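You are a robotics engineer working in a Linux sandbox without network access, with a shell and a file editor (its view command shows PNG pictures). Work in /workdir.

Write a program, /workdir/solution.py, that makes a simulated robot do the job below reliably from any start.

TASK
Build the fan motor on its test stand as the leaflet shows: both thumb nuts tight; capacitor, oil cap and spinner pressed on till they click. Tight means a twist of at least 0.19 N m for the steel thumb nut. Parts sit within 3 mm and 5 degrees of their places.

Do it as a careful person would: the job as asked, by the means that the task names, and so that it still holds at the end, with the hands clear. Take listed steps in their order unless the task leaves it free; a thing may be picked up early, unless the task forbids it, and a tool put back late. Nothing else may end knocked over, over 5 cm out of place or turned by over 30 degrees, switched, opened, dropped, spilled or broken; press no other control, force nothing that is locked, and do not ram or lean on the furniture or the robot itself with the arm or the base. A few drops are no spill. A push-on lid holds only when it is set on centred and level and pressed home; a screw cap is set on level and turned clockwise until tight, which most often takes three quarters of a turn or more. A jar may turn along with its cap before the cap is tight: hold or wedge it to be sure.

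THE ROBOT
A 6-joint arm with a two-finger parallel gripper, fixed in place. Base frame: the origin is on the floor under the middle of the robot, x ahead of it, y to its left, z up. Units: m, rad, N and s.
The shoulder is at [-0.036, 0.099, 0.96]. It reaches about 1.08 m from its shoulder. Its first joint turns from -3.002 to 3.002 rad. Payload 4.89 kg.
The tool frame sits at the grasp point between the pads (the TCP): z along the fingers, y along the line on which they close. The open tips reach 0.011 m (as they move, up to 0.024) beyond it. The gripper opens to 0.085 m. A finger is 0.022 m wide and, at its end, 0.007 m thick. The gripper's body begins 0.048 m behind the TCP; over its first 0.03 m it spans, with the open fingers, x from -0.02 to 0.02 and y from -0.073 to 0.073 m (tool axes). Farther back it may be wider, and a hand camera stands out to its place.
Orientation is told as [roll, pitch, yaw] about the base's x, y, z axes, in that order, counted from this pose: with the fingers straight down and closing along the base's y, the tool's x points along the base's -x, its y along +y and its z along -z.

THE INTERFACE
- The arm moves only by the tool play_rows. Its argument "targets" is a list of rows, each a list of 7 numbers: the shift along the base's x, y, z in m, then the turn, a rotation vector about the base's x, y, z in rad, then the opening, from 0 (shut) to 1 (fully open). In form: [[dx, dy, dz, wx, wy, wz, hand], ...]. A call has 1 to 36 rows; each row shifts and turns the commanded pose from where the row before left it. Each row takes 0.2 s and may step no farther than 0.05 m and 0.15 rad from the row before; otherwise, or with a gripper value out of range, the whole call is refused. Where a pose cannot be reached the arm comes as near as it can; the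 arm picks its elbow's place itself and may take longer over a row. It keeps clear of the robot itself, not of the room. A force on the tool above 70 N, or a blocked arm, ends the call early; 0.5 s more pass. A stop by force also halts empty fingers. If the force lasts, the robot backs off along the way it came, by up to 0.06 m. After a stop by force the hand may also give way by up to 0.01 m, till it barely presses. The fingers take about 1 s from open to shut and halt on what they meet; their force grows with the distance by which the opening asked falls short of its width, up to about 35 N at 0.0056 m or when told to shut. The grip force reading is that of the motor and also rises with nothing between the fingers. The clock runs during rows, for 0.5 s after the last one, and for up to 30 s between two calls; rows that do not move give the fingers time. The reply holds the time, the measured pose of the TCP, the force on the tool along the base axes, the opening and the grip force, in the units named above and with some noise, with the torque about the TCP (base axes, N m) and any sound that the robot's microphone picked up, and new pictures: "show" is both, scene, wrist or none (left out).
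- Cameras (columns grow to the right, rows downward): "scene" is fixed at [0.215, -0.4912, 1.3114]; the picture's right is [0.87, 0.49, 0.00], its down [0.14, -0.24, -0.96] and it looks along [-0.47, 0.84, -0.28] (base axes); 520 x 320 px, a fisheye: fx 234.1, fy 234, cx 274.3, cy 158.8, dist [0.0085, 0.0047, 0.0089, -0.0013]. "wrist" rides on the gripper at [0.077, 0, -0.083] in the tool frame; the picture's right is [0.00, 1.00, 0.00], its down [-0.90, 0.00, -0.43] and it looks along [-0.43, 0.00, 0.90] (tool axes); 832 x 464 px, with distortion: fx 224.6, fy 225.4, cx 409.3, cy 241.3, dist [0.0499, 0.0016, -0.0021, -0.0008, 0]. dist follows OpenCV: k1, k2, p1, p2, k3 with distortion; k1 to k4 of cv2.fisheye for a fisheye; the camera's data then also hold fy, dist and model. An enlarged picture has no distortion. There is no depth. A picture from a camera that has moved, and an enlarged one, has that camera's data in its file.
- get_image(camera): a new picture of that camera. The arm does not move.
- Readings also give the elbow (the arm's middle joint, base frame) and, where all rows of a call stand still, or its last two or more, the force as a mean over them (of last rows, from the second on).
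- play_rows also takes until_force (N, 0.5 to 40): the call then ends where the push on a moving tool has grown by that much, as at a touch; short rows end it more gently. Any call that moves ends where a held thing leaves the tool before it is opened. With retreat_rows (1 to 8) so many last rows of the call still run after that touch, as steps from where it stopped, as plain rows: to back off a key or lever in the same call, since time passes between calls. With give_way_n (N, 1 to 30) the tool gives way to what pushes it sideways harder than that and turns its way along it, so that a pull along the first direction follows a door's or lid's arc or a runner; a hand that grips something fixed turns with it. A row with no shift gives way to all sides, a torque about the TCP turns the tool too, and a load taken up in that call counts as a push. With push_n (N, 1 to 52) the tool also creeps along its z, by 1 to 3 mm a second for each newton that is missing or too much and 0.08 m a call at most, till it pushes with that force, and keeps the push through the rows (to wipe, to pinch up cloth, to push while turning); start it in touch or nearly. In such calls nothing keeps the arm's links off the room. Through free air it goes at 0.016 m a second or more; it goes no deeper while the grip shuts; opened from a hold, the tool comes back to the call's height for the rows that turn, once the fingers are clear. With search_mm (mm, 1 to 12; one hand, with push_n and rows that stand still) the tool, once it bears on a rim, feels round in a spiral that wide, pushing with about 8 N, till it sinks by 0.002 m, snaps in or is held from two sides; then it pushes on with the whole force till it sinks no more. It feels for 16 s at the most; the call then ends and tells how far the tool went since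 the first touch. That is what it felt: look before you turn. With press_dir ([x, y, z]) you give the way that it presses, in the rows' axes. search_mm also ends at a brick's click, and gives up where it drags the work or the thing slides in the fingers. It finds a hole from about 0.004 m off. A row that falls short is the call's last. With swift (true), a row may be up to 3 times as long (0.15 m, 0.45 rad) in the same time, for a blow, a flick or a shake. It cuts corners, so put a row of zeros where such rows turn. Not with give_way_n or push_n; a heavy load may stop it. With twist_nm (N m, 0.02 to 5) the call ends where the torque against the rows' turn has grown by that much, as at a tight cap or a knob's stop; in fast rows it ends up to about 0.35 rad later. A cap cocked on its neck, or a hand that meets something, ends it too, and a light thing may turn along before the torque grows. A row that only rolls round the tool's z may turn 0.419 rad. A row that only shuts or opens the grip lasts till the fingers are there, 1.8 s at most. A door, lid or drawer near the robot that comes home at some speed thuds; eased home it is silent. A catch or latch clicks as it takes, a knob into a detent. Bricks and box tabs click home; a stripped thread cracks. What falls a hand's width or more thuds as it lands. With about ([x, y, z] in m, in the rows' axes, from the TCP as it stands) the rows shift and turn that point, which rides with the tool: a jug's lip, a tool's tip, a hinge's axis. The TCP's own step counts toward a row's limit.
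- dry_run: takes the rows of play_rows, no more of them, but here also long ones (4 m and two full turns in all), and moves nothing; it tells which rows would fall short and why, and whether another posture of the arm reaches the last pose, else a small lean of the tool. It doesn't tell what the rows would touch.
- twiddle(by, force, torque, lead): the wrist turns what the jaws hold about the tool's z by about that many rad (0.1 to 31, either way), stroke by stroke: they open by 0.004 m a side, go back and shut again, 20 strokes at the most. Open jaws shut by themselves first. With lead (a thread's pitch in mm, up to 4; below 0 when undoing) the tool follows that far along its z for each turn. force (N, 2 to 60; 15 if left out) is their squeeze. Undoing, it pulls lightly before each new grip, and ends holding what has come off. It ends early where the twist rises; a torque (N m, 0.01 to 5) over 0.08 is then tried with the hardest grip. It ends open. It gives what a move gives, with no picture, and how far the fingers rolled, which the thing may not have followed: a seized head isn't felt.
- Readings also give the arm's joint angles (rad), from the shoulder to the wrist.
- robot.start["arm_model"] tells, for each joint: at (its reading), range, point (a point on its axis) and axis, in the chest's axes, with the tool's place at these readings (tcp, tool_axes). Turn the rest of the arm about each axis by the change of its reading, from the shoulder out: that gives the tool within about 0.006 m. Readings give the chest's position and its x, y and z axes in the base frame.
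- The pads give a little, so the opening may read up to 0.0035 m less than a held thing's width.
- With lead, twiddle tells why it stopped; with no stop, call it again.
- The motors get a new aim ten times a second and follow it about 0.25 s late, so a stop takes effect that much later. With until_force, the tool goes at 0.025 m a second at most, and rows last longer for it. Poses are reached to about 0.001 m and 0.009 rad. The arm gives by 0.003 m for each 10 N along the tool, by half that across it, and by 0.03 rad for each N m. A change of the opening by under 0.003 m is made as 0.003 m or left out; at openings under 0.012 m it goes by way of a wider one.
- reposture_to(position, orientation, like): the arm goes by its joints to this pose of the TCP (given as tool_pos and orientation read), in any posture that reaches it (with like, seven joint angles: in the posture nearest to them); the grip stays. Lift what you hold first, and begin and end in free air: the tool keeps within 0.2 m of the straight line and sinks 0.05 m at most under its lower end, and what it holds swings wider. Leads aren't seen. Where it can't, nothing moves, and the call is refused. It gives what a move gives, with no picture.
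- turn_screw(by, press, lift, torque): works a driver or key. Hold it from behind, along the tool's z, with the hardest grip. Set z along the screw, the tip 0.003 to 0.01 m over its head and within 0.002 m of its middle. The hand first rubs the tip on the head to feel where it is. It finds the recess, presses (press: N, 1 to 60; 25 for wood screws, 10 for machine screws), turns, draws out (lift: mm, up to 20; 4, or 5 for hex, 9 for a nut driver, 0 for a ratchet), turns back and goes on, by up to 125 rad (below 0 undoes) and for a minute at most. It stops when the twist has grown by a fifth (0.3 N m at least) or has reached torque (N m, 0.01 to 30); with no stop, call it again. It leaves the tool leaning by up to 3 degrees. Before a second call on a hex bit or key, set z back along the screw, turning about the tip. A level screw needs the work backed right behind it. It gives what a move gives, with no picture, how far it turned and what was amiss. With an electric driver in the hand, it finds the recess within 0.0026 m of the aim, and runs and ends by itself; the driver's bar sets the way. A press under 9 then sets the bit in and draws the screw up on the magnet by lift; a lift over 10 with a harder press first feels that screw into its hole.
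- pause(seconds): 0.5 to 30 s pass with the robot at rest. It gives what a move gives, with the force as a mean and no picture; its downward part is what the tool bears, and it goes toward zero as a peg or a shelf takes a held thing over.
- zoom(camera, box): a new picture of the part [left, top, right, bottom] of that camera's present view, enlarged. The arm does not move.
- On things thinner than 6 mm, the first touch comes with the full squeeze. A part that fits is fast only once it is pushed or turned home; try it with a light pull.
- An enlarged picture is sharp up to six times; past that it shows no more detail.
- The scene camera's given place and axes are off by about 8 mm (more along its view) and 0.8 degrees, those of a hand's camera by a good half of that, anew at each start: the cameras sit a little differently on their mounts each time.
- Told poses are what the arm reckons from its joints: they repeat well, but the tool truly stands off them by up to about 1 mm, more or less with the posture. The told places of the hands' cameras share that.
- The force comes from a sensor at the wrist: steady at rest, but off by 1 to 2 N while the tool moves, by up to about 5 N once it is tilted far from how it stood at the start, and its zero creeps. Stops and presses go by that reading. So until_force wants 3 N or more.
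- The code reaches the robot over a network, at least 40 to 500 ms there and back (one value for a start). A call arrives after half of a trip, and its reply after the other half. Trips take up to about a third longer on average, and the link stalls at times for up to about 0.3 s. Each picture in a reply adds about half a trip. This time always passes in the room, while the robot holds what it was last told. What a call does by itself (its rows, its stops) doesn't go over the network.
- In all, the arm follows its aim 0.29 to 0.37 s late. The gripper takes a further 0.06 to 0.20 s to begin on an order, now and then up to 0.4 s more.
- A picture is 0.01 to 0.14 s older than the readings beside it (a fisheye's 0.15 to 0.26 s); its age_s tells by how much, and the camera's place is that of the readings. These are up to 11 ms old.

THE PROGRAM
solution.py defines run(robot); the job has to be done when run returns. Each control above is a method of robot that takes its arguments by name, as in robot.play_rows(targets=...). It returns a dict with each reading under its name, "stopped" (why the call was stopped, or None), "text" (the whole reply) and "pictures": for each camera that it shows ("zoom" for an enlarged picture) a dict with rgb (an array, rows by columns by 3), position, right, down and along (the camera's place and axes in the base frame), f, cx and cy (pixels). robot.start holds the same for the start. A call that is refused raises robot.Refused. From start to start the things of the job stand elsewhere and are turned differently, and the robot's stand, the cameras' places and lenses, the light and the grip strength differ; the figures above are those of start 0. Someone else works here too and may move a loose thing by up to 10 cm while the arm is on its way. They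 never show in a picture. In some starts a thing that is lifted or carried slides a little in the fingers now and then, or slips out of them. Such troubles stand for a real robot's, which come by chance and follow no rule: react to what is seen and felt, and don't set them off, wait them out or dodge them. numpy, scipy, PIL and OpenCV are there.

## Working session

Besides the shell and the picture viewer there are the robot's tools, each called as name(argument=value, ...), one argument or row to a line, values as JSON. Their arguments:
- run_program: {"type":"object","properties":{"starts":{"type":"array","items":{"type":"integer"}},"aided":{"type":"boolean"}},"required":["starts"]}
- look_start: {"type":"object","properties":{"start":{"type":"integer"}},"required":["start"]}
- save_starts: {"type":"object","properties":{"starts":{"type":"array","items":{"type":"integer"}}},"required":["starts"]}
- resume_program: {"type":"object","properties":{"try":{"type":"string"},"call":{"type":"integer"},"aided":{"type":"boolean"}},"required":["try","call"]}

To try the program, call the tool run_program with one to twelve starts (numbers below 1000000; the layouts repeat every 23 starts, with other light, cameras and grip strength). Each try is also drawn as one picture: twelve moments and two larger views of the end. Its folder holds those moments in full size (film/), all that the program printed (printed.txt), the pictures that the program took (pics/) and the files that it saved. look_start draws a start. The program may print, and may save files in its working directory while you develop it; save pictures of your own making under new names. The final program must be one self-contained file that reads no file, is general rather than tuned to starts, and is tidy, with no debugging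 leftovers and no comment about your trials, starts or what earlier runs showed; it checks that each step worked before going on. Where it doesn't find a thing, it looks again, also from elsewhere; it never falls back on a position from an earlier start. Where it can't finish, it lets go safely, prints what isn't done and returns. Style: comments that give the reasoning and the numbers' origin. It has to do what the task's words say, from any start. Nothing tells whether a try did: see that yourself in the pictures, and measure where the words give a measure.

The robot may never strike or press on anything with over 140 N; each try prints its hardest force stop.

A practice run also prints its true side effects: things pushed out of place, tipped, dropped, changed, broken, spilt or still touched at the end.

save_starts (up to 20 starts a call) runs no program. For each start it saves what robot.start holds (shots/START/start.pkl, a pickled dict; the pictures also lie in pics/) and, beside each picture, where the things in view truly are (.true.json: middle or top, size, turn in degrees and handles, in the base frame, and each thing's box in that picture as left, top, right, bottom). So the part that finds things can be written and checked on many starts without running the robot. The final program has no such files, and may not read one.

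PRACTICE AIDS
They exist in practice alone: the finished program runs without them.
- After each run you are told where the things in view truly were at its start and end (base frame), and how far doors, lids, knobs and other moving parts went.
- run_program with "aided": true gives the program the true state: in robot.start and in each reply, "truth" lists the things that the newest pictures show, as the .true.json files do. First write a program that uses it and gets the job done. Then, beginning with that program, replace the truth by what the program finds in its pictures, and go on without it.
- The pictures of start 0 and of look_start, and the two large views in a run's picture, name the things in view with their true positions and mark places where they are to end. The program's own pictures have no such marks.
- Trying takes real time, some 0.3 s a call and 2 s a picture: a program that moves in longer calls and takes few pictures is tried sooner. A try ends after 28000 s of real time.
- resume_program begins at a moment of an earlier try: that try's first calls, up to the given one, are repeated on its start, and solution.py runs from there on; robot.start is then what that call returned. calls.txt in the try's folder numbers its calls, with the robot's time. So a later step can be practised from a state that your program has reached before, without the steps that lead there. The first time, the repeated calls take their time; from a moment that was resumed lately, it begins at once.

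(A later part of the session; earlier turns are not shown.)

```bash
cd /workdir; ls; cat build.sh; wc -l src/*; cat src/20_arm*
```

```text
__pycache__
build.sh
dev
pics
runs
shots
solution.py
src
start0
tab.py
tr.sh
trace.txt
#!/bin/bash
# usage: build.sh [extra dev files]
cd /workdir; cat src/*.py "$@" > solution.py
    28 src/00_head.py
    74 src/10_geom.py
   155 src/20_arm.py
   180 src/30_camera.py
   287 src/40_shape.py
   113 src/50_parts.py
   375 src/55_find.py
   338 src/60_room.py
    42 src/70_steps.py
   277 src/80_workplace.py
   156 src/85_carry.py
   332 src/90_build.py
  2357 total
# ------------------------------------------------------------------- the arm

FULL_OPENING = 0.0852
STIFFNESS = 3800    # N/m: how hard the arm resists being pushed aside
# The hand camera's nominal pose on the tool, from the robot's description.
CAMERA = pose(frame([-0.43, 0, 0.9016], [0, 1, 0]), [0.077, 0, -0.083])


def tip_reach(opening):
    """How far the finger tips stand beyond the TCP: they swing on 57 mm links."""
    return np.interp(opening, [0.02, 0.038, 0.05, 0.06, 0.073, FULL_OPENING],
                     [0.0244, 0.0231, 0.0213, 0.0192, 0.0156, 0.0111])


class Kinematics:
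    """Closed-form inverse kinematics for the elbow-up, wrist-down posture."""

    def __init__(self, start):
        model = start["arm_model"]
        point = np.array(model["point"]) + start["chest position"]
        axis = np.array(model["axis"])
        tcp = np.array(model["tcp"]) + start["chest position"]
        self.base = point[0]
        self.upper, self.fore = (np.linalg.norm(np.cross(point[k + 1] - point[k], axis[1]))
                                 for k in (2, 3))
        self.offset = (tcp - self.base) @ axis[1]
        self.wrist = abs((tcp - point[4]) @ axis[5])
        self.hand = (tcp - point[5]) @ axis[6]
        self.limits = np.array(model["range"])[[0, 1, 3, 4, 5, 6]]

    def solve(self, T):
        """Joint angles, the reach to spare (m), and the hand's, wrist's and elbow's joints."""
        z = T[..., :3, 2]
        centre = T[..., :3, 3] - self.hand * z
        rel = centre - self.base
        q1 = np.arctan2(rel[..., 1], rel[..., 0]) - np.arcsin(
            np.minimum(self.offset / np.hypot(rel[..., 0], rel[..., 1]), 1))
        out, side = heading(q1), heading(q1 + np.pi / 2)
        back = unit(np.cross(side, z))
        wrist = centre + self.wrist * back
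        r, h = dot(wrist - self.base, out), wrist[..., 2] - self.base[2]
        a, b = self.upper, self.fore
        q3 = np.arccos(np.clip((r * r + h * h - a * a - b * b) / (2 * a * b), -1, 1))
        q2 = np.arctan2(r, h) - np.arctan2(b * np.sin(q3), a + b * np.cos(q3))
        q4 = q2 + q3 + np.arctan2(-back[..., 2], -dot(back, out))
        q6 = np.arctan2(dot(T[..., :3, 0], np.cross(z, back)), dot(T[..., :3, 0], back))
        elbow = self.base + a * (np.sin(q2)[..., None] * out + np.cos(q2)[..., None] * UP)
        joints = np.stack([q1, q2, q3, q4, angle(side, z), q6], -1)
        return joints, a + b - np.hypot(r, h), (centre, wrist, wrist - self.offset * side, elbow)

    def reaches(self, T, spare=0.004):
        joints, left, _ = self.solve(T)
        inside = (joints > self.limits[:, 0] + 0.06) & (joints < self.limits[:, 1] - 0.12)
        return inside.all(-1) & (left > spare) & (np.sin(joints[..., 4]) > 0.4)

    def with_roll(self, p, z, roll):
        """The tool pose at p that points along z with the last joint at this angle."""
        T = pose(frame(z, np.array([1.0, 0.0, 0.0])), p)
        return T @ spin(roll - self.solve(T)[0][..., 5])

    def drawn_in(self, T, spare=0.006):
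        """The same pose, moved toward the shoulder as far as it is out of reach."""
        T = T.copy()
        for _ in range(4):
            lack = np.maximum(spare - self.solve(T)[1], 0)
            T[..., :3, 3] -= 1.1 * lack[..., None] * unit((T[..., :3, 3] - self.base) * [1, 1, 0])
        return T

    def between(self, A, B, step=0.04, swivel=0.12):
        """Poses from A to B; the last joint runs evenly, so it never crosses its stop."""
        roll_a, roll_b = self.solve(A)[0][5], self.solve(B)[0][5]
        sweep = np.hypot(angle(A[:3, 2], B[:3, 2]), roll_b - roll_a)
        span = np.linalg.norm(B[:3, 3] - A[:3, 3])
        count = int(np.ceil(max(span / step, (sweep + 1.6 * span) / swivel, 1e-6)))
        k = np.arange(1, count + 1)[:, None] / count
        path = self.with_roll(A[:3, 3] * (1 - k) + B[:3, 3] * k, A[:3, 2] * (1 - k) + B[:3, 2] * k,
                              roll_a + k[:, 0] * (roll_b - roll_a))
        path[:-1] = self.drawn_in(path[:-1], min(0.006, self.solve(A)[1], self.solve(B)[1]))
        return path

    def azimuth(self, point):
        rel = np.asarray(point)[..., :2] - self.base[:2]
        return np.arctan2(rel[..., 1], rel[..., 0])


class Arm:
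    """Moves the tool. Every move starts from the measured pose, so errors never add up."""

    def __init__(self, robot):
        self.robot = robot
        self.kin = Kinematics(robot.start)
        self.reading = robot.start
        self.opening = FULL_OPENING
        self.clicks = 0

    @property
    def tool(self):
        turned = Rotation.from_euler("xyz", self.reading["orientation"]).as_matrix()
        return pose(turned @ np.diag([-1.0, 1.0, -1.0]), self.reading["tool_pos"])

    @property
    def width(self):
        return self.reading["width"]

    @property
    def force(self):
        return np.array(self.reading["force"])

    def load(self, point):
        """The force on the tool, and the torque on it about a point."""
        return np.array([self.force, self.reading["wrist_torque"] + np.cross(self.tool[:3, 3] - point, self.force)])

    def row(self, step=(0, 0, 0), swivel=(0, 0, 0)):
        return [*map(float, step), *map(float, swivel), float(min(self.opening / FULL_OPENING, 1))]

    def rows(self, path, start=None):
        rows, last = [], self.tool if start is None else start
        for T in path:
            step, swivel = T[:3, 3] - last[:3, 3], rotvec(T[:3, :3] @ last[:3, :3].T)
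            count = 1 + int(max(np.linalg.norm(step) / 0.049, np.linalg.norm(swivel) / 0.148))
            rows += [self.row(step / count, swivel / count)] * count
            last = T
        return rows

    def play(self, rows, **options):
        """Plays rows; tells whether they ran to their end."""
        for k in range(0, len(rows), 36):
            self.reading = self.robot.play_rows(targets=rows[k:k + 36], **options)
            self.clicks += sum(line.startswith("heard") and ("snap" in line or "click" in line)
                               for line in self.reading["text"].splitlines())
            if self.reading["stopped"]:
                return False
        return True

    def follow(self, *stations, step=0.04, **options):
        path, last = [], self.tool
        for T in stations:
            path += list(self.kin.between(last, T, step))
            last = T
        return not path or self.play(self.rows(path) + [self.row()], **options)

    def nudge(self, move):
        return self.follow(pose(p=move) @ self.tool, step=0.006)

    def lower(self, depth, force):
        """Goes straight down until it meets a force. A stop comes 0.25 s late, so at this
        pace, 4 mm a second, the force overshoots by only some 3 N."""
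        count = int(np.ceil(depth / (0.8 * MM)))
        return self.play([self.row(-depth / count * UP)] * count, until_force=force)

    def grip(self, opening):
        self.opening = opening
        self.play([self.row()] * 2)
```

```bash
cd /workdir; cat src/90_build*
```

```text
# ------------------------------------------------------------------- building

DOWN = [0.0, 0.0, -1.0]
TIGHT = 0.21    # N m: the 0.19 asked for, and the noise of the wrist's sensor


class Builder:
    """Fits the parts, one step at a time."""

    def __init__(self, robot):
        self.work = Workplace(robot)
        self.arm, self.carrier = self.work.arm, Carrier(self.work)

    def feel(self, rest):
        """Rubs the part round a spiral with a push of 4 N, till it sinks or is held from the side;
        tells whether it did. rest is the force that the wrist reads in free air."""
        arm, start = self.arm, self.arm.tool[:3, 3]
        # Steps and turns are 0.5 mm apart, the play of the closest fits, out to 3 mm.
        sweep = np.sqrt(4 * np.pi * np.arange(111))
        steps = np.diff(0.5 * MM * sweep[:, None] / (2 * np.pi) * heading(sweep), axis=0)
        for lot in np.split(steps, 22):
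            # The robot's push goes by the wrist's reading, from which it takes off the part's weight.
            arm.play([arm.row(step) for step in lot], push_n=float(4 + max(rest[2], -0.5)), press_dir=DOWN)
            self.carrier.check()
            if start[2] - arm.tool[2, 3] > 1.2 * MM or np.linalg.norm((arm.force - rest)[:2]) > 5:
                return True
        return False

    def sink(self, goal, height, rest):
        """Lowers the part to a height above its goal, feeling for the way where it meets a rim.
        Tells whether it got there."""
        def left():
            return (self.carrier.part - goal)[2, 3] - height

        arm, searches = self.arm, 0
        while left() > 2.5 * MM:
            before = left()
            aside = (arm.force - rest) * [1, 1, 0]
            if np.linalg.norm(aside) > 2.5:
                arm.play([arm.row(aside / STIFFNESS)])
            arm.lower(before + 1 * MM, 3.5)
            self.carrier.check()
            if before - left() < 1 * MM:
                searches += 1
                if searches > 4 or not self.feel(rest):
                    return False
        return True

    def beside(self, kind, home):
        """How far beside a place the top of the uppermost fitted part of a kind was seen:
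        the play of all the fits below it adds up to a millimetre and more."""
        tops = [at(thing.pose, kind.shape.height * UP) for thing in self.work.things
                if thing.fitted and thing.kind is kind]
        return (max(tops, key=lambda top: top[2]) - home[:3, 3]) * [1, 1, 0] if tops else np.zeros(3)

    def insert(self, step, goal):
        """Threads the part on and lets go of it."""
        arm, work, carrier = self.arm, self.work, self.carrier
        home = work.stand.pose @ step.place
        entry = step.rise - (goal - home)[2, 3]
        above = pose(p=self.beside(ROTOR if step.on_shaft else step.guide, home) + entry * UP) @ goal
        goal = pose(p=self.beside(step.guide, home)) @ goal
        for _ in range(3):
            held = carrier.held
            if not carrier.bring(shift(z=0.012) @ above):
                raise Mishap(f"{step.kind.name}: it cannot be made out between the fingers")
            if np.linalg.norm(rotvec((inv(held) @ carrier.held)[:3, :3])) < 6 * DEG:
                break
            # It has swung in the fingers. The hand turns to make up for that, and looks again.
            if not carrier.has_room(above, goal):
                raise Mishap(f"{step.kind.name}: it has swung too far in the fingers")
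        carrier.thing.pose = carrier.part
        T, support = work.fit_stand([work.snap(at(work.stand.pose, 0.03 * UP), 0.11)])
        if support < 0.35 * STAND.clear or np.linalg.norm((T - work.stand.pose)[:3, 3]) > 2 * MM:
            carrier.put_away()
            work.inspect()
            raise Mishap("the test stand is not where it was")
        # The joints stick by up to 0.5 mm; the second approach takes out what the first leaves.
        for clearance in (0.008, 0.004):
            carrier.carry([shift(z=clearance) @ above @ inv(carrier.held)], 0.002, until_force=4)
        # A catch begins to resist up to 3 mm above home.
        rest, floor = arm.force, 3 * MM * step.clicks
        if not self.sink(goal, max(entry - 0.012, floor), rest) and (carrier.part - above)[2, 3] > -3 * MM:
            arm.nudge(0.012 * UP)
            raise Mishap(f"{step.kind.name}: it does not go on")
        if np.linalg.norm((goal - above)[:2, 3]) > 0.4 * MM:
            # Once it is over the end of the shaft, the part draws the shaft upright.
            arm.nudge((goal - carrier.part)[:3, 3] * [1, 1, 0])
        if self.sink(goal, floor, rest):
            if step.clicks:
                self.push_home((carrier.part - goal)[2, 3], (12, 30))
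            else:
                arm.lower(max((carrier.part - goal)[2, 3] + 1 * MM, 0.5 * MM), 3.5)
        carrier.let_go()

    def push_home(self, depth, forces):
        """Pushes down ever harder until something clicks."""
        arm, clicks, floor = self.arm, self.arm.clicks, self.arm.tool[2, 3] - depth
        for force in forces:
            # Heights are known to 1 mm. A hand that is farther past home has slid along the part,
            # and a harder push would bear on the motor.
            if arm.clicks == clicks and arm.tool[2, 3] > floor - 1 * MM:
                arm.lower(max(arm.tool[2, 3] - floor, 0) + force / STIFFNESS + 2 * MM, force)

    def press(self, thing, height, forces):
        """Presses a part down by a height with the finger tips, 12 mm apart: astride stud or shaft."""
        arm, work = self.arm, self.work
        # A leaning hand presses with the lower edge of its tips, 11 mm from their middle.
        tips = [pose(turn([0, np.pi + lean, 0])) @ shift(11 * MM * np.sign(lean), 0, -tip_reach(0))
                for lean in np.arange(-40, 41, 10) * DEG]
        tops = thing.pose @ spin(np.arange(24) * 15 * DEG) @ shift(z=thing.kind.shape.height)
        poses = (tops[:, None] @ np.array(tips)).reshape(-1, 4, 4)
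        # Room is judged with the fingers a little wider, as they need no margin toward the shaft.
        cost = work.terrain(thing).rate(shift(z=-height) @ poses, hand_of(16, 16).lots, height + 0.02)
        if np.isfinite(cost).any():
            work.travel(shift(z=0.01) @ poses[cost.argmin()], 12 * MM)
            arm.lower(0.012, 3.5)
            self.push_home(height, forces)
            arm.nudge(0.02 * UP)

    def stroke(self, nut, home):
        """The tool poses of the best clockwise stroke that shaft, stack and reach leave room for.

        The nut's rim has twelve flats and closing pads turn it to the nearest, so a stroke is
        a whole number of flats, in four rows each.
        """
        grasps, costs = (v[:480] for v in NUT_GRIP.grasps)
        poses = home @ spin(-np.arange(48) * 7.5 * DEG)[:, None] @ grasps
        rates = self.work.terrain(nut).rate(poses, NUT_GRIP.hand.lots, 0.02) + costs
        strokes = []
        for count in (5, 9, 13, 17):
            worst = np.max([np.roll(rates, -k, 0) for k in range(count)], 0) + 40 / count
            first, k = np.unravel_index(worst.argmin(), worst.shape)
            strokes.append((worst[first, k], np.roll(poses[:, k], -first, 0)[:count]))
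        cost, poses = min(strokes, key=lambda stroke: stroke[0])
        if not np.isfinite(cost):
            raise Trouble("there is no room to turn the thumb nut")
        return poses

    def screw(self, nut, step, height):
        """Runs a nut down from a height; tells whether it has twice borne the twist asked for.

        The wrist's zero shifts by 0.1 N m as a leaning hand swings round, so the twist is read at
        rest: as what the torque falls by when the fingers open at the end of a stroke.
        """
        arm, home = self.arm, self.work.stand.pose @ step.place
        poses, stiff, proofs = self.stroke(nut, home), 0, 0
        self.work.travel(shift(z=0.025) @ poses[0], NUT_GRIP.opening)
        arm.follow(poses[0], step=0.004, until_force=6)
        # The thread's pitch is 1 mm; three turns more leave room for strokes that slip.
        for _ in range(int((height / MM + 3) * 48 / (len(poses) - 1))):
            free = arm.force
            arm.grip(NUT_GRIP.shut)
            pull = arm.force - free
            if abs(arm.width - NUT_GRIP.width) > 3 * MM:
                break
            # On a tight nut the pads slip over the rim's corners, which limits the twist. It peaks
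            # once for each flat, so from then on the strokes end at changing places.
            stroke = poses[:len(poses) - stiff % 4]
            went = arm.play(arm.rows(stroke[1:], stroke[0]))
            loaded = arm.load(home[:3, 3])
            arm.grip(NUT_GRIP.opening)
            force, torque = loaded - arm.load(home[:3, 3])
            if torque[2] >= TIGHT:
                proofs += 1
                print(f"the {nut.kind.name} bears a twist of {torque[2]:.2f} N m")
            elif stiff or proofs or torque[2] > TIGHT / 3:
                stiff += 1
            if proofs == 2 or not went:
                break
            # The stud's pull on the shut fingers tells which way the stroke is off centre.
            poses = pose(p=0.4 * (pull + force) * [1, 1, 0] / STIFFNESS) @ poses
            arm.play(arm.rows(poses[len(stroke) - 2::-1], stroke[-1]) + [arm.row()])
        arm.grip(NUT_GRIP.opening)
        arm.nudge(0.025 * UP)
        return proofs == 2

    def seat(self, thing, step):
        """Looks at the motor. Tells how far above its place a part sits, or None if it is
        beside the place, askew or not to be seen."""
        kind, work = thing.kind, self.work
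        views = work.inspect(step.place[2, 3])
        homes = work.stand.pose @ step.place @ (spin(np.arange(24) * 15 * DEG) if kind is FAN else likenesses(kind))
        home = min(homes, key=lambda T: angle(T[:3, 0], thing.pose[:3, 0]))
        hiding = screens(home[:3, 3], 0.06, work.others(thing))

        def on_axis(views):
            starts = home @ pose(p=np.outer(np.arange(0, step.turns + 4 * MM, 3 * MM), UP))
            fits = [work.fit_rotor(views, thing)] if kind is ROTOR else [Thing(kind, *fit_edges(
                kind.shape, T, views, 3 * MM, play_of(kind.shape, T, T[:3, 3], 2 * MM * np.eye(3), 2 * DEG * np.eye(3)),
                hiding)) for T in starts]
            return max(fits, key=lambda fit: fit.support)

        best = on_axis(views)
        if best.support < 0.8 * kind.clear:
            views = work.look(at(home, kind.core + step.rise / 3 * UP), kind.shape.radius + 0.015 + step.rise / 2,
                              0.22, 3, thing)
            best, search = on_axis(views), work.quest(views, kind, thing)
            for height in np.arange(0, step.rise + 0.01, 0.01):
                rival = search.match(kind, at(home, kind.core + height * UP), [(0, 45 * DEG)], views)
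                if rival and rival.support > max(best.support + 0.05, 0.7 * kind.clear):
                    best = rival
        if best.support < 0.55 * kind.clear:
            return None
        thing.pose, thing.support = best.pose, best.support
        off = inv(home) @ best.pose
        askew = max(angle(off[:3, 2], UP), np.arcsin(abs(off[1, 0])) if kind.folds == 2 else 0)
        return off[2, 3] if np.hypot(*off[:2, 3]) < 3.5 * MM and askew < 6 * DEG else None

    def finish(self, thing, step, clicks):
        """Screws or presses home a part that lies at its place, and checks it. Tells whether it
        is home; if not, it has to be taken anew. clicks is their count before the step."""
        fast = False
        for tries in range(4):
            height = self.seat(thing, step)
            fast = fast or step.clicks and self.arm.clicks > clicks
            if height is None or height > step.turns + 0.02:
                break
            # Heights are seen to about 1 mm.
            if abs(height) < 2 * MM and (fast or not (step.turns or step.clicks)):
                return True
            if tries == 3 and abs(height) < 1.2 * MM:
                print(f"the {step.kind.name} is at its place, but nothing has shown that it is fast")
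                return True
            if step.turns and tries < 3:
                fast = self.screw(thing, step, max(height, 0))
            elif step.clicks and tries < 3:
                self.press(thing, max(height, 0), (12, 30, 40))
            elif not step.kind.folds and tries == 0:
                self.press(thing, max(height, 0), (6,))
            else:
                break
        if fast:
            raise Trouble(f"the {step.kind.name} is fast, but not seen at its place")
        return False

    def in_the_way(self, thing):
        """Whether a loose part lies within 3 mm of where stator or capacitor will come down."""
        x, y, _ = apply(inv(self.work.stand.pose), thing.skin).T / MM
        return ((abs(x) < 46) & (abs(y) < 32) | (np.hypot(x - SOCKET[0], y - SOCKET[1]) < 16)).any()

    def clear_stand(self):
        """Lays aside the loose parts that would otherwise be built in."""
        for thing in filter(self.in_the_way, self.work.loose()):
            shunned = []
            for _ in range(5):
                with suppress(Mishap):
                    self.carrier.put_away()
                    thing = self.work.track(thing)
                    terrain = self.work.terrain(thing)
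                    move = self.in_the_way(thing) and best_move(
                        terrain, thing, stopovers(terrain, thing), 0.03, shunned)
                    if not move:
                        break
                    shunned.append(move.pick)
                    self.carrier.take(thing, move)
                    self.carrier.set_down(move.goal)

    def planned(self, thing, step, shunned=()):
        work = self.work
        return plan(work.terrain(thing), thing, step.goals(work.stand.pose), step.rise - step.turns + 0.008, shunned)

    def choose(self, step):
        """The loose part that is easiest to fit in a step."""
        def effort(thing):
            move, arrives = self.planned(thing, step)
            return move.cost + 10 * (not arrives) if move else np.inf

        loose = self.work.loose(step.kind) or [self.work.seek(step.kind)]
        return min(loose, key=effort) if len(loose) > 1 else loose[0]

    def convey(self, thing, step, shunned):
        """Takes a part to its place, or to a stopover on the way. A grasp that fails is shunned."""
        move, arrives = self.planned(thing, step, shunned)
        if move is None:
            raise Trouble(f"the {step.kind.name} cannot be gripped where it lies")
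        tilt, thing.relaid = thing.tilt, False
        try:
            self.carrier.take(thing, move)
            if arrives:
                self.insert(step, move.goal)
            else:
                self.carrier.set_down(move.goal)
                thing.relaid = thing.tilt > max(tilt - 20 * DEG, 50 * DEG)
        except Mishap:
            shunned.append(move.pick)
            raise

    def fit(self, step):
        """Does one step. Every round starts from what is seen, so it also mends what went wrong
        in the round before; even a part that slipped out may have fallen into its place."""
        thing, shunned, clicks = self.choose(step), [], self.arm.clicks
        for _ in range(16):
            try:
                self.carrier.put_away()
                place = at(self.work.stand.pose, step.place[:3, 3])
                if np.linalg.norm((thing.centre - place)[:2]) < 0.05 and self.finish(thing, step, clicks):
                    thing.fitted = True
                    return
                thing = self.work.track(thing)
                self.convey(thing, step, shunned)
            except Mishap as mishap:
                print(f"{mishap}; trying again")
        raise Trouble(f"the {step.kind.name} could not be fitted")

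    def withdraw(self):
        """Puts down what the hand holds and takes it well clear of the work."""
        for _ in range(3):
            with suppress(Mishap, self.arm.robot.Refused):
                self.carrier.put_away()
                azimuth = self.arm.kin.azimuth(self.work.stand.centre)
                self.work.travel(pose(tool_axes(azimuth), self.work.spot(0.55, azimuth) + 0.3 * UP))
                return


def run(robot):
    builder, done = Builder(robot), 0
    try:
        builder.work.survey()
        builder.work.take_stock()
        builder.work.inspect()
        builder.clear_stand()
        for step in STEPS:
            builder.fit(step)
            done += 1
            print(f"{step.kind.name} fitted")
    except (Trouble, Mishap, robot.Refused) as trouble:
        print(f"stopped: {trouble}. Not done: " + ", ".join(step.kind.name for step in STEPS[done:]))
    finally:
        # Before the survey is done, the hand is empty and high above the bench.
        if builder.work.ground:
            builder.withdraw()
```

```bash
cd /workdir; cat src/85_carry*
```

```text
# ------------------------------------------------------------------- carrying

def stillness(shape, before, after):
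    """The share of a held part's edges that two (view, pose) sights show in the same place."""
    edges, found = visible_edges(before[0], shape, before[1]), []
    if len(edges[0]) < 8:
        return 0.0
    for view, T in (before, after):
        points, pixels, normals, length = outline_in(view, T, *edges)
        scale = view.scale(points)
        off, clear = nearest_edge(view, pixels, normals, int(1 * MM * scale.mean()) + 1)
        found.append((off / scale, clear))
    (first, clear), (second, still_clear) = found
    # Between the pads a part can only move up or down in the picture. An edge that has faded
    # tells little, since light and background change on the way.
    weight = clear * length * abs(normals[:, 1])
    return weight @ (still_clear * (abs(first - second) < 0.3 * MM)) / max(weight @ (0.8 * still_clear + 0.2), 1e-9)


class Carrier:
    """Takes a part, carries it, and keeps track of how it sits between the fingers."""

    def __init__(self, work):
        self.work, self.arm = work, work.arm
        self.thing = self.move = self.sight = None
        self.held = None    # the part's pose in the tool frame, while there is one

    @property
    def part(self):
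        return self.arm.tool @ self.held

    def take(self, thing, move):
        """Grips a part and lifts it."""
        work, arm, kind, grip = self.work, self.arm, thing.kind, move.grip
        grasp, thing.missed = inv(move.start) @ move.pick, True
        work.travel(pose(p=0.028 * way_out(move.pick)) @ move.start @ grasp, grip.opening)
        # A last look, since someone may have moved it meanwhile.
        view = work.snap(at(thing.pose, kind.shape.middle), kind.shape.radius + 0.012)
        play = play_of(kind.shape, move.start, thing.centre, np.diag([1, 1, 0.1]) * MM, [0.5 * DEG * UP])
        T, support = fit_edges(kind.shape, move.start, [view], 2 * MM, play,
                               screens(thing.centre, kind.shape.radius, work.others(thing)))
        if support < 0.55 * min(thing.support, kind.clear) or np.linalg.norm((T - move.start)[:3, 3]) > 2.5 * MM:
            raise Mishap(f"the {kind.name} is not where it was")
        self.thing, self.move, self.sight = thing, move, None
        arm.follow(T @ grasp, step=0.004, until_force=6)
        if np.linalg.norm((arm.tool - T @ grasp)[:3, 3]) > 2.5 * MM:
            self.give_up("the fingers met something")
        arm.grip(grip.shut)
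        if not self.holding or arm.width > grip.width + 2.5 * MM:
            self.give_up("the fingers did not close on it as they should")
        # The pads centre and square the part; along them it stays where it lay.
        self.held, thing.missed = inv(grasp), False
        self.held[[0, 2], 3] += (inv(arm.tool) @ T @ grasp)[[0, 2], 3]
        if not self.see_hold():
            self.give_up("it cannot be made out between the fingers")
        # No part weighs near 15 N; a pull as great is one that is caught.
        if not self.carry([shift(z=0.03) @ arm.tool], 0.005, until_force=15):
            self.give_up("it does not come free")

    @property
    def holding(self):
        """Even felt pushes the pads back with 3 N; empty fingers at rest read none, unless they are shut."""
        width = self.move.grip.width
        return self.arm.width > max(width - 5.5 * MM, width / 2) and self.arm.reading["finger_force"] > 1

    def has_room(self, *poses):
        """Whether the hand can bring the part to these poses as it now sits between the fingers."""
        tools = np.array(poses) @ inv(self.held)
        return np.isfinite(self.work.terrain(self.thing).rate(tools, self.move.grip.hand.lots, 0.012)).all()

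    def let_go(self):
        """Opens the fingers and draws them off the part."""
        arm = self.arm
        if self.held is not None:
            self.thing.pose, self.held = self.part, None
        arm.grip(self.move.grip.opening)
        arm.follow(pose(p=0.02 * way_out(arm.tool)) @ arm.tool, step=0.008)

    def give_up(self, why):
        self.let_go()
        raise Mishap(f"{self.thing.kind.name}: {why}")

    def check(self):
        if not self.holding:
            self.give_up("it slipped out of the fingers")

    def carry(self, stations, step=0.03, **options):
        """Follows stations with the part; tells whether the arm went all the way."""
        went = self.arm.follow(*stations, step=step, **options)
        self.check()
        return went

    def bring(self, goal):
        """Carries the part to a pose in free air; tells whether it can be made out there."""
        load = [apply(self.held, self.thing.kind.shape.sparse)]
        target = self.arm.kin.drawn_in(goal @ inv(self.held), 0.003)
        for _ in range(3):
            if all(self.carry(leg) for leg in self.work.route(target, load, self.thing)):
                return self.see_hold()
        raise Mishap("the arm stopped on its way: " + self.arm.reading["stopped"])

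    def see_hold(self):
        """Measures how the part sits between the pads; tells whether it could be made out.

        One view tells little about depth, so the part counts as lying where the grasp put it
        unless the picture has changed or fits badly. Only then may it have slid or turned.
        """
        kind, grip = self.thing.kind, self.move.grip
        view = self.work.snap(at(self.part, kind.shape.middle), kind.shape.radius + 0.014)
        tool, squash = view.told @ inv(CAMERA), grip.squash(self.arm.width)
        start, pivot = tool @ self.held @ squash, at(tool, [0, 0, tip_reach(grip.width) - 5 * MM])
        (x, y, z), down = tool[:3, :3].T, -way_out(tool)
        if self.sight and stillness(kind.shape, self.sight, (view, start)) > 0.5:
            return True

        def fit(slide, pitch, shifts, turns):
            T = pose(turn(pitch * DEG * y), pivot + slide * MM * down) @ shift(*-pivot) @ start
            turns = np.array(turns + [2 * T[:3, 2]] * (not grip.length)) * DEG
            return fit_edges(kind.shape, T, [view], 2.5 * MM,
                             play_of(kind.shape, T, pivot, np.array([0.3 * y, *shifts]) * MM, turns))

        support = 0
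        if not self.sight:
            lay_askew = angle(self.move.start[:3, 2], UP) > 1e-3
            T, support = fit(0, 0, [0.4 * x, 0.3 * z], [(2.5 if lay_askew else 0.7) * y, 0.7 * x])
        if support < 0.5 * kind.clear:
            # A plain slide under its weight is likelier than a turn, which has to fit clearly better.
            # A part whose weight hangs well outside the pads can swing far, about any point of them.
            hangs = np.linalg.norm(at(start, kind.core) - pivot) > 0.02
            slid = [fit(slide, 0, [0.2 * x, 2 * down], [y, x]) for slide in (0, 3, 6, 9, 13)]
            turned = [fit(slide, pitch, np.array([x, z, 2 * down]) * max(abs(pitch) / 18, 1), [5 * y, 3 * x])
                      for slide in (0, 3, 6, 10) for pitch in (range(-66, 67, 6) if hangs else (0, -8, 8, -18, 18))]
            T, support = max(slid + [(T, support - 0.08) for T, support in turned], key=lambda found: found[1])
        if support > 0.45 * kind.clear:
            self.held, self.sight = inv(tool) @ T @ inv(squash), (view, T)
        return support > 0.45 * kind.clear

    def set_down(self, goal):
        """Puts the part down on the bench, by touch."""
        self.bring(shift(z=0.015) @ goal)
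        self.carry([shift(z=0.008) @ goal @ inv(self.held)], 0.002, until_force=4)
        self.arm.lower((self.part - goal)[2, 3] + 2 * MM, 3.5)
        self.let_go()

    def put_away(self):
        """Frees the hand of a part that it still holds: on bare bench, or else where it came from."""
        if self.held is not None:
            terrain, self.thing.pose = self.work.terrain(self.thing), self.part
            choices = [(12, self.move.start)]
            for poses, price in stopovers(terrain, self.thing):
                tools = poses @ inv(self.held)
                cost = price + terrain.rate(tools, self.move.grip.hand.lots, 0.03) + 12 * abs(tools[:, 2, 1])
                choices.append((cost.min(), poses[cost.argmin()]))
            self.set_down(min(choices, key=lambda choice: choice[0])[1])
```

```bash
cd /workdir; cat src/80_workplace*
```

```text
# -------------------------------------------------------------- the workplace

def aimed(axes, point, distance, pitch, side=0.0):
    """The tool pose with these axes whose camera sees a point so far off, and so far from the
    tool's z toward the fingers and sideways."""
    return pose(axes, point - axes @ (distance * unit([-np.tan(pitch), np.tan(side), 1]) + CAMERA[:3, 3]))


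class Workplace:
    """What is where on the bench, as the hand camera shows it, and the ways over it."""

    def __init__(self, robot):
        self.robot, self.arm = robot, Arm(robot)
        self.kin = self.arm.kin
        self.lens = robot.start["pictures"]["wrist"]
        self.mount_error, self.biases = np.eye(4), []
        # A first guess for a bench of the usual height; the calibration measures it.
        self.bench = self.kin.base[2] - 0.2
        self.things = []
        self.cast = self.ground = self.stand = self.mapped = None

    def others(self, thing):
        return [other for other in self.things if other is not thing]

    def loose(self, kind=None):
        return [t for t in self.things if not (t.fitted or t.kind.fixed) and kind in (None, t.kind)]

    def terrain(self, without=None):
        state = [thing.pose.tobytes() for thing in self.others(without)]
        if self.mapped is None or self.mapped[0] != state:
            self.mapped = state, Terrain(self.kin, self.ground, self.others(without))
        return self.mapped[1]

    def route(self, goal, load=(), without=None):
        """Three legs to a pose: up, across and down, as low as hand and load can go. A part that
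        slips from the fingers then has no long fall."""
        def column(T, top):
            rises = np.linspace(0, top - T[2, 3], int((top - T[2, 3]) / 0.025) + 2)
            return self.kin.drawn_in(pose(p=np.outer(rises, UP)) @ T, min(0.006, self.kin.solve(T)[1]))

        terrain, here = self.terrain(without), self.arm.tool
        lots = [(np.vstack([ANY_HAND.lots[2][0], ANY_HAND.fingers.cover(10 * MM), *load]), 2)]
        for top in max(here[2, 3], goal[2, 3]) + np.arange(0, 0.3, 0.015):
            up, down = column(here, top), column(goal, top)[::-1]
            across = np.vstack([up[-1:], self.kin.between(up[-1], down[0], 0.015, 0.06)])
            if (terrain.room(shift(z=-0.006) @ across, lots) == 4).all():
                break
        return [leg[1:] if np.ptp(leg, axis=0).max() > 0.1 * MM else [] for leg in (up, [up[-1], down[0]], down)]

    def travel(self, goal, opening=FULL_OPENING):
        """Takes the empty hand to a pose in free air. The fingers move once they are clear."""
        arm = self.arm
        for _ in range(3):
            up, across, down = self.route(goal)
            if arm.follow(*up):
                if opening != arm.opening:
                    arm.grip(opening)
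                if arm.follow(*across) and arm.follow(*down):
                    return
        raise Mishap("the arm stopped on its way: " + arm.reading["stopped"])

    def snap(self, point, radius):
        """An enlarged picture of a ball."""
        lens, size = self.lens, np.array(self.lens["rgb"].shape[1::-1])
        due = self.arm.tool @ CAMERA
        q = at(inv(due), point)
        flat = q[:2] / q[2]
        middle = flat * (1 + lens["dist"][0] * flat @ flat) * lens["f"] + (lens["cx"], lens["cy"])
        half = size * np.clip(lens["f"] * radius / q[2] / size[1], 1 / 12, 0.48)
        middle = np.clip(middle, half, size - half)
        reply = self.robot.zoom(camera="wrist", box=[float(v) for v in (*(middle - half), *(middle + half))])
        picture, gap = reply["pictures"]["zoom"], round(self.arm.width / MM)
        # The camera's told pose is the steadier one, but it stands off the tool's by about 1 mm
        # and 2 mrad in the base frame. The mean over all pictures takes that out.
        told = told_pose(picture)
        self.biases.append([(told - due)[:3, 3], rotvec((told @ inv(due))[:3, :3])])
        offset, skew = np.mean(self.biases, 0)
        told = pose(turn(-skew) @ told[:3, :3], told[:3, 3] - offset)
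        return View(picture, told, self.mount_error, [(hand_of(gap, gap).fingers, told @ inv(CAMERA))])

    def look(self, point, radius, distance, count=2, target=None):
        """Views of a ball from as different sides as reach, room and clear sight allow."""
        azimuth = self.kin.azimuth(point)
        poses = np.array([aimed(tool_axes(azimuth + yaw * DEG, lean * DEG, azimuth), point, distance + more,
                                pitch * DEG, side * DEG)
                          for yaw in (-70, -35, 0, 35, 70) for lean in (0, 15, 30) for more in (0, 0.07)
                          for pitch in (-4, 11) for side in (-28, 0, 28)])
        sights = (poses @ CAMERA)[:, :3, 3] - point
        cost = self.terrain().rate(shift(z=-0.015) @ poses, ANY_HAND.lots, 0.03)
        cost += 15 * np.linalg.norm(sights, axis=1) + np.linalg.norm(poses[:, :3, 3] - self.arm.tool[:3, 3], axis=1)
        if target is not None:
            # Only what stands well beside the target counts as being in the way.
            lines = point + unit(sights)[:, None] * np.arange(0.015, 0.2, 0.003)[:, None]
            terrain = self.terrain(target)
            cost += 0.4 * np.minimum((terrain.limits[1][terrain.index(lines)] > lines[..., 2]).sum(1), 8)
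        if not np.isfinite(cost).any():
            raise Mishap("the camera cannot be brought to look there")
        spread = 7 * np.minimum(angle(sights[:, None], sights), 45 * DEG)
        chosen = list(np.unravel_index((cost[:, None] + cost - spread).argmin(), spread.shape))
        while len(chosen) < count:
            chosen.append((cost - 2 * spread[chosen].min(0)).argmin())
        views = []
        while chosen:
            chosen.sort(key=lambda k: -np.linalg.norm(poses[k] - self.arm.tool))
            self.travel(poses[chosen.pop()])
            views.append(self.snap(point, radius))
        return views

    def spot(self, radius, azimuth):
        return self.kin.base * [1, 1, 0] + radius * heading(azimuth) + self.bench * UP

    def overlook(self, T, point, radius):
        """A view from a pose that is higher than anything on the bench."""
        if self.ground:
            self.travel(self.kin.drawn_in(T))
        else:
            self.arm.follow(self.kin.drawn_in(T))
        return self.snap(point, radius)

    def face_stand(self):
        """The azimuth of the stand, from wide views to either side of where the arm starts."""
        first, best = self.kin.azimuth(self.arm.tool[:3, 3]), (0, None)
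        for azimuth in first + np.array([0, -35, 35, -70, 70]) * DEG:
            T = pose(tool_axes(azimuth, 10 * DEG), self.spot(0.56, azimuth) + 0.39 * UP)
            view = self.overlook(T, at(T @ CAMERA, UP), 0.92)
            best = max(best, spot_stand(view, self.bench, self.kin.base), key=lambda found: found[0])
            if best[0] > 0.45:
                break
        if best[0] < 0.2:
            raise Mishap("the test stand is nowhere to be seen")
        return self.kin.azimuth(best[1])

    def sweep(self, azimuth, span=35 * DEG, outward=0.0):
        """Views along three arcs, which cover all of the bench that the arm reaches."""
        views = []
        for radius, lean, pitch, distance, count, way in (
                (0.6, 0, 3, 0.37, 5, 1), (0.745, 4, 7, 0.38, 6, -1), (0.89, 17, 10, 0.41, 7, 1)):
            for a in azimuth + way * np.linspace(-span, span, count):
                point = self.spot(radius + outward, a)
                T = aimed(tool_axes(a, lean * DEG), point, distance, pitch * DEG)
                views.append(self.overlook(T, point, 0.42 * distance))
        return views

    def calibration_views(self, point, azimuth):
        """Views of one place with the hand turned and leant every way."""
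        poses = [aimed(tool_axes(azimuth + yaw * DEG, lean * DEG, azimuth + toward * DEG),
                       point, 0.33 if lean > 0 else 0.31, 5 * DEG) for yaw, lean, toward in (
            (100, 0, 0), (55, 35, 55), (0, -15, 0), (0, 35, 0), (-55, 35, -55), (-100, 0, 0))]
        return [self.overlook(T, point, 0.135) for T in poses]

    def survey(self):
        """Calibrates the camera and finds stand, boards and kit; if need be, anew from other places."""
        for aside in np.array([0, 6, -6]) * DEG:
            with suppress(Mishap):
                azimuth = self.face_stand() + aside
                views = self.sweep(azimuth) + self.calibration_views(self.spot(0.71, azimuth), azimuth)
                cast = rough_cast([view.rgb for view in views])
                mount_error, bench = calibrate(views, [Paint(v.rgb, cast)["bench"] for v in views], self.bench)
                self.stand = Search(views, bench, cast).slab(STAND)
                if self.stand:
                    break
        else:
            raise Trouble("the test stand was not found")
        self.mount_error, self.bench, self.cast = mount_error, bench, cast_by_stand(views, self.stand.pose)
        search = Search(views, self.bench, self.cast, [self.stand])
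        search.complete([(board, 1) for board in BOARDS])
        search.complete(KIT)
        self.things, self.ground = search.known, Ground(self.kin, search, self.stand.centre)

    def take_stock(self):
        """Looks closer at doubtful parts, and for missing ones: the hand must keep clear of them
        long before their turn. What is not found now is sought again then."""
        for thing in self.loose():
            if thing.support < thing.kind.clear and not self.confirm(thing):
                self.things.remove(thing)
            elif thing.doubtful:
                self.challenge(thing, max(thing.support, 0.8 * thing.kind.clear))
        for kind, count in KIT:
            for _ in range(count - len(self.loose(kind))):
                with suppress(Trouble, Mishap):
                    self.seek(kind)

    def quest(self, views, kind, thing=None, stray=0.17):
        return Quest(views, self.cast, self.terrain(thing), self.others(thing), kind, stray)

    def seek(self, kind, near=None):
        """Looks for a part that is not where it was: round about, then over all the bench.
        A doubtful find counts only if there is no better."""
        azimuth, finds = self.kin.azimuth(self.stand.centre), []
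        for views_of, stray in ((lambda: self.look(near * [1, 1, 0] + self.bench * UP, 0.17, 0.34, 4), 0.3),
                                (lambda: self.sweep(azimuth), 0.25),
                                (lambda: self.sweep(azimuth, 48 * DEG, -0.04), 0.5))[near is None:]:
            for thing in self.quest(views_of(), kind, stray=stray).candidates():
                self.things.append(thing)
                if self.confirm(thing):
                    if not thing.doubtful:
                        return thing
                    finds.append(thing)
                self.things.remove(thing)
        if not finds:
            raise Trouble(f"no {kind.name} was found")
        self.things.append(max(finds, key=lambda thing: thing.support))
        return self.things[-1]

    def challenge(self, thing, support):
        """Looks elsewhere for the part that a doubtful thing is taken for. A find with more than
        some support takes its place. Returns the one that stays."""
        with suppress(Trouble, Mishap):
            rival = self.seek(thing.kind, thing.centre)
            thing, loser = (rival, thing) if rival.support > support else (thing, rival)
            self.things.remove(loser)
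        return thing

    def confirm(self, thing):
        """Measures a loose part from close by; tells whether it is seen there."""
        kind, shape = thing.kind, thing.kind.shape
        try:
            views = self.look(at(thing.pose, shape.middle), shape.radius + 0.022, 0.19 + shape.radius / 2,
                              3 if kind.vague > 5 * DEG else 2, thing)
        except Mishap:
            return False
        search = self.quest(views, kind, thing)
        found = search.recognise(kind, thing.centre, [], [thing.pose])
        if found is None or found.support < kind.clear:
            found = search.recognise(kind, thing.centre, np.vstack(kind.tilts), [thing.pose])
        if found:
            thing.pose, thing.support = found.pose, found.support
        return found is not None

    def track(self, thing):
        """A loose part as it lies now, wherever it has got to."""
        if thing in self.things and self.confirm(thing):
            return self.challenge(thing, 0.8 * thing.support) if thing.missed and thing.doubtful else thing
        self.things = self.others(thing)
        return self.seek(thing.kind, thing.centre)

    def fit_stand(self, views):
        T, support = fit_edges(STAND.shape, self.stand.pose, views, 3 * MM, FLAT,
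                               screens(self.stand.centre, 0.1, self.others(self.stand)))
        # The fan's blades are no screens, yet they hide some two fifths of the stand's edges.
        under_fan = any(t.kind is FAN and np.linalg.norm((t.centre - T[:3, 3])[:2]) < 0.05 for t in self.things)
        return T, support / (0.6 if under_fan else 1)

    def move_stand(self, T):
        """The stand is not fixed to the bench; all that is fitted goes with it."""
        for thing in self.things:
            if thing.fitted:
                thing.pose = T @ inv(self.stand.pose) @ thing.pose
        self.stand.pose = T

    def inspect(self, height=0.0):
        """Views of the motor about a height; they tell anew where the stand is, and the end of the shaft."""
        for _ in range(3):
            views = self.look(at(self.stand.pose, np.clip(height, 0.06, 0.095) * UP), 0.1, 0.25)
            T, support = self.fit_stand(views)
            if support > 0.7 * STAND.clear:
                break
            found = Search(self.look(self.stand.centre, 0.21, 0.42, 4), self.bench, self.cast).slab(STAND)
            self.move_stand((found or self.stand).pose)
        else:
            raise Trouble("the test stand cannot be made out")
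        self.move_stand(T)
        for rotor in (t for t in self.things if t.fitted and t.kind is ROTOR):
            rotor.pose = self.fit_rotor(views, rotor).pose
        return views

    def fit_rotor(self, views, rotor):
        """Until the upper bearing is in, the rotor leans in the lower one by up to 4 degrees."""
        pivot = at(self.stand.pose @ ROTOR_STEP.place, 0.01 * UP)
        hiding, fits = screens(pivot, 0.1, self.others(rotor)), []
        for lean in (0 * UP, *(2.4 * DEG * heading(np.arange(6) * np.pi / 3))):
            T = pose(turn(lean), pivot) @ shift(z=-0.01)
            play = play_of(ROTOR.shape, T, pivot, np.diag([0.4, 0.4, 2]) * MM, 3 * DEG * np.eye(3)[:2])
            fits.append(Thing(ROTOR, *fit_edges(ROTOR.shape, T, views, 3 * MM, play, hiding)))
        return max(fits, key=lambda fit: fit.support)
```

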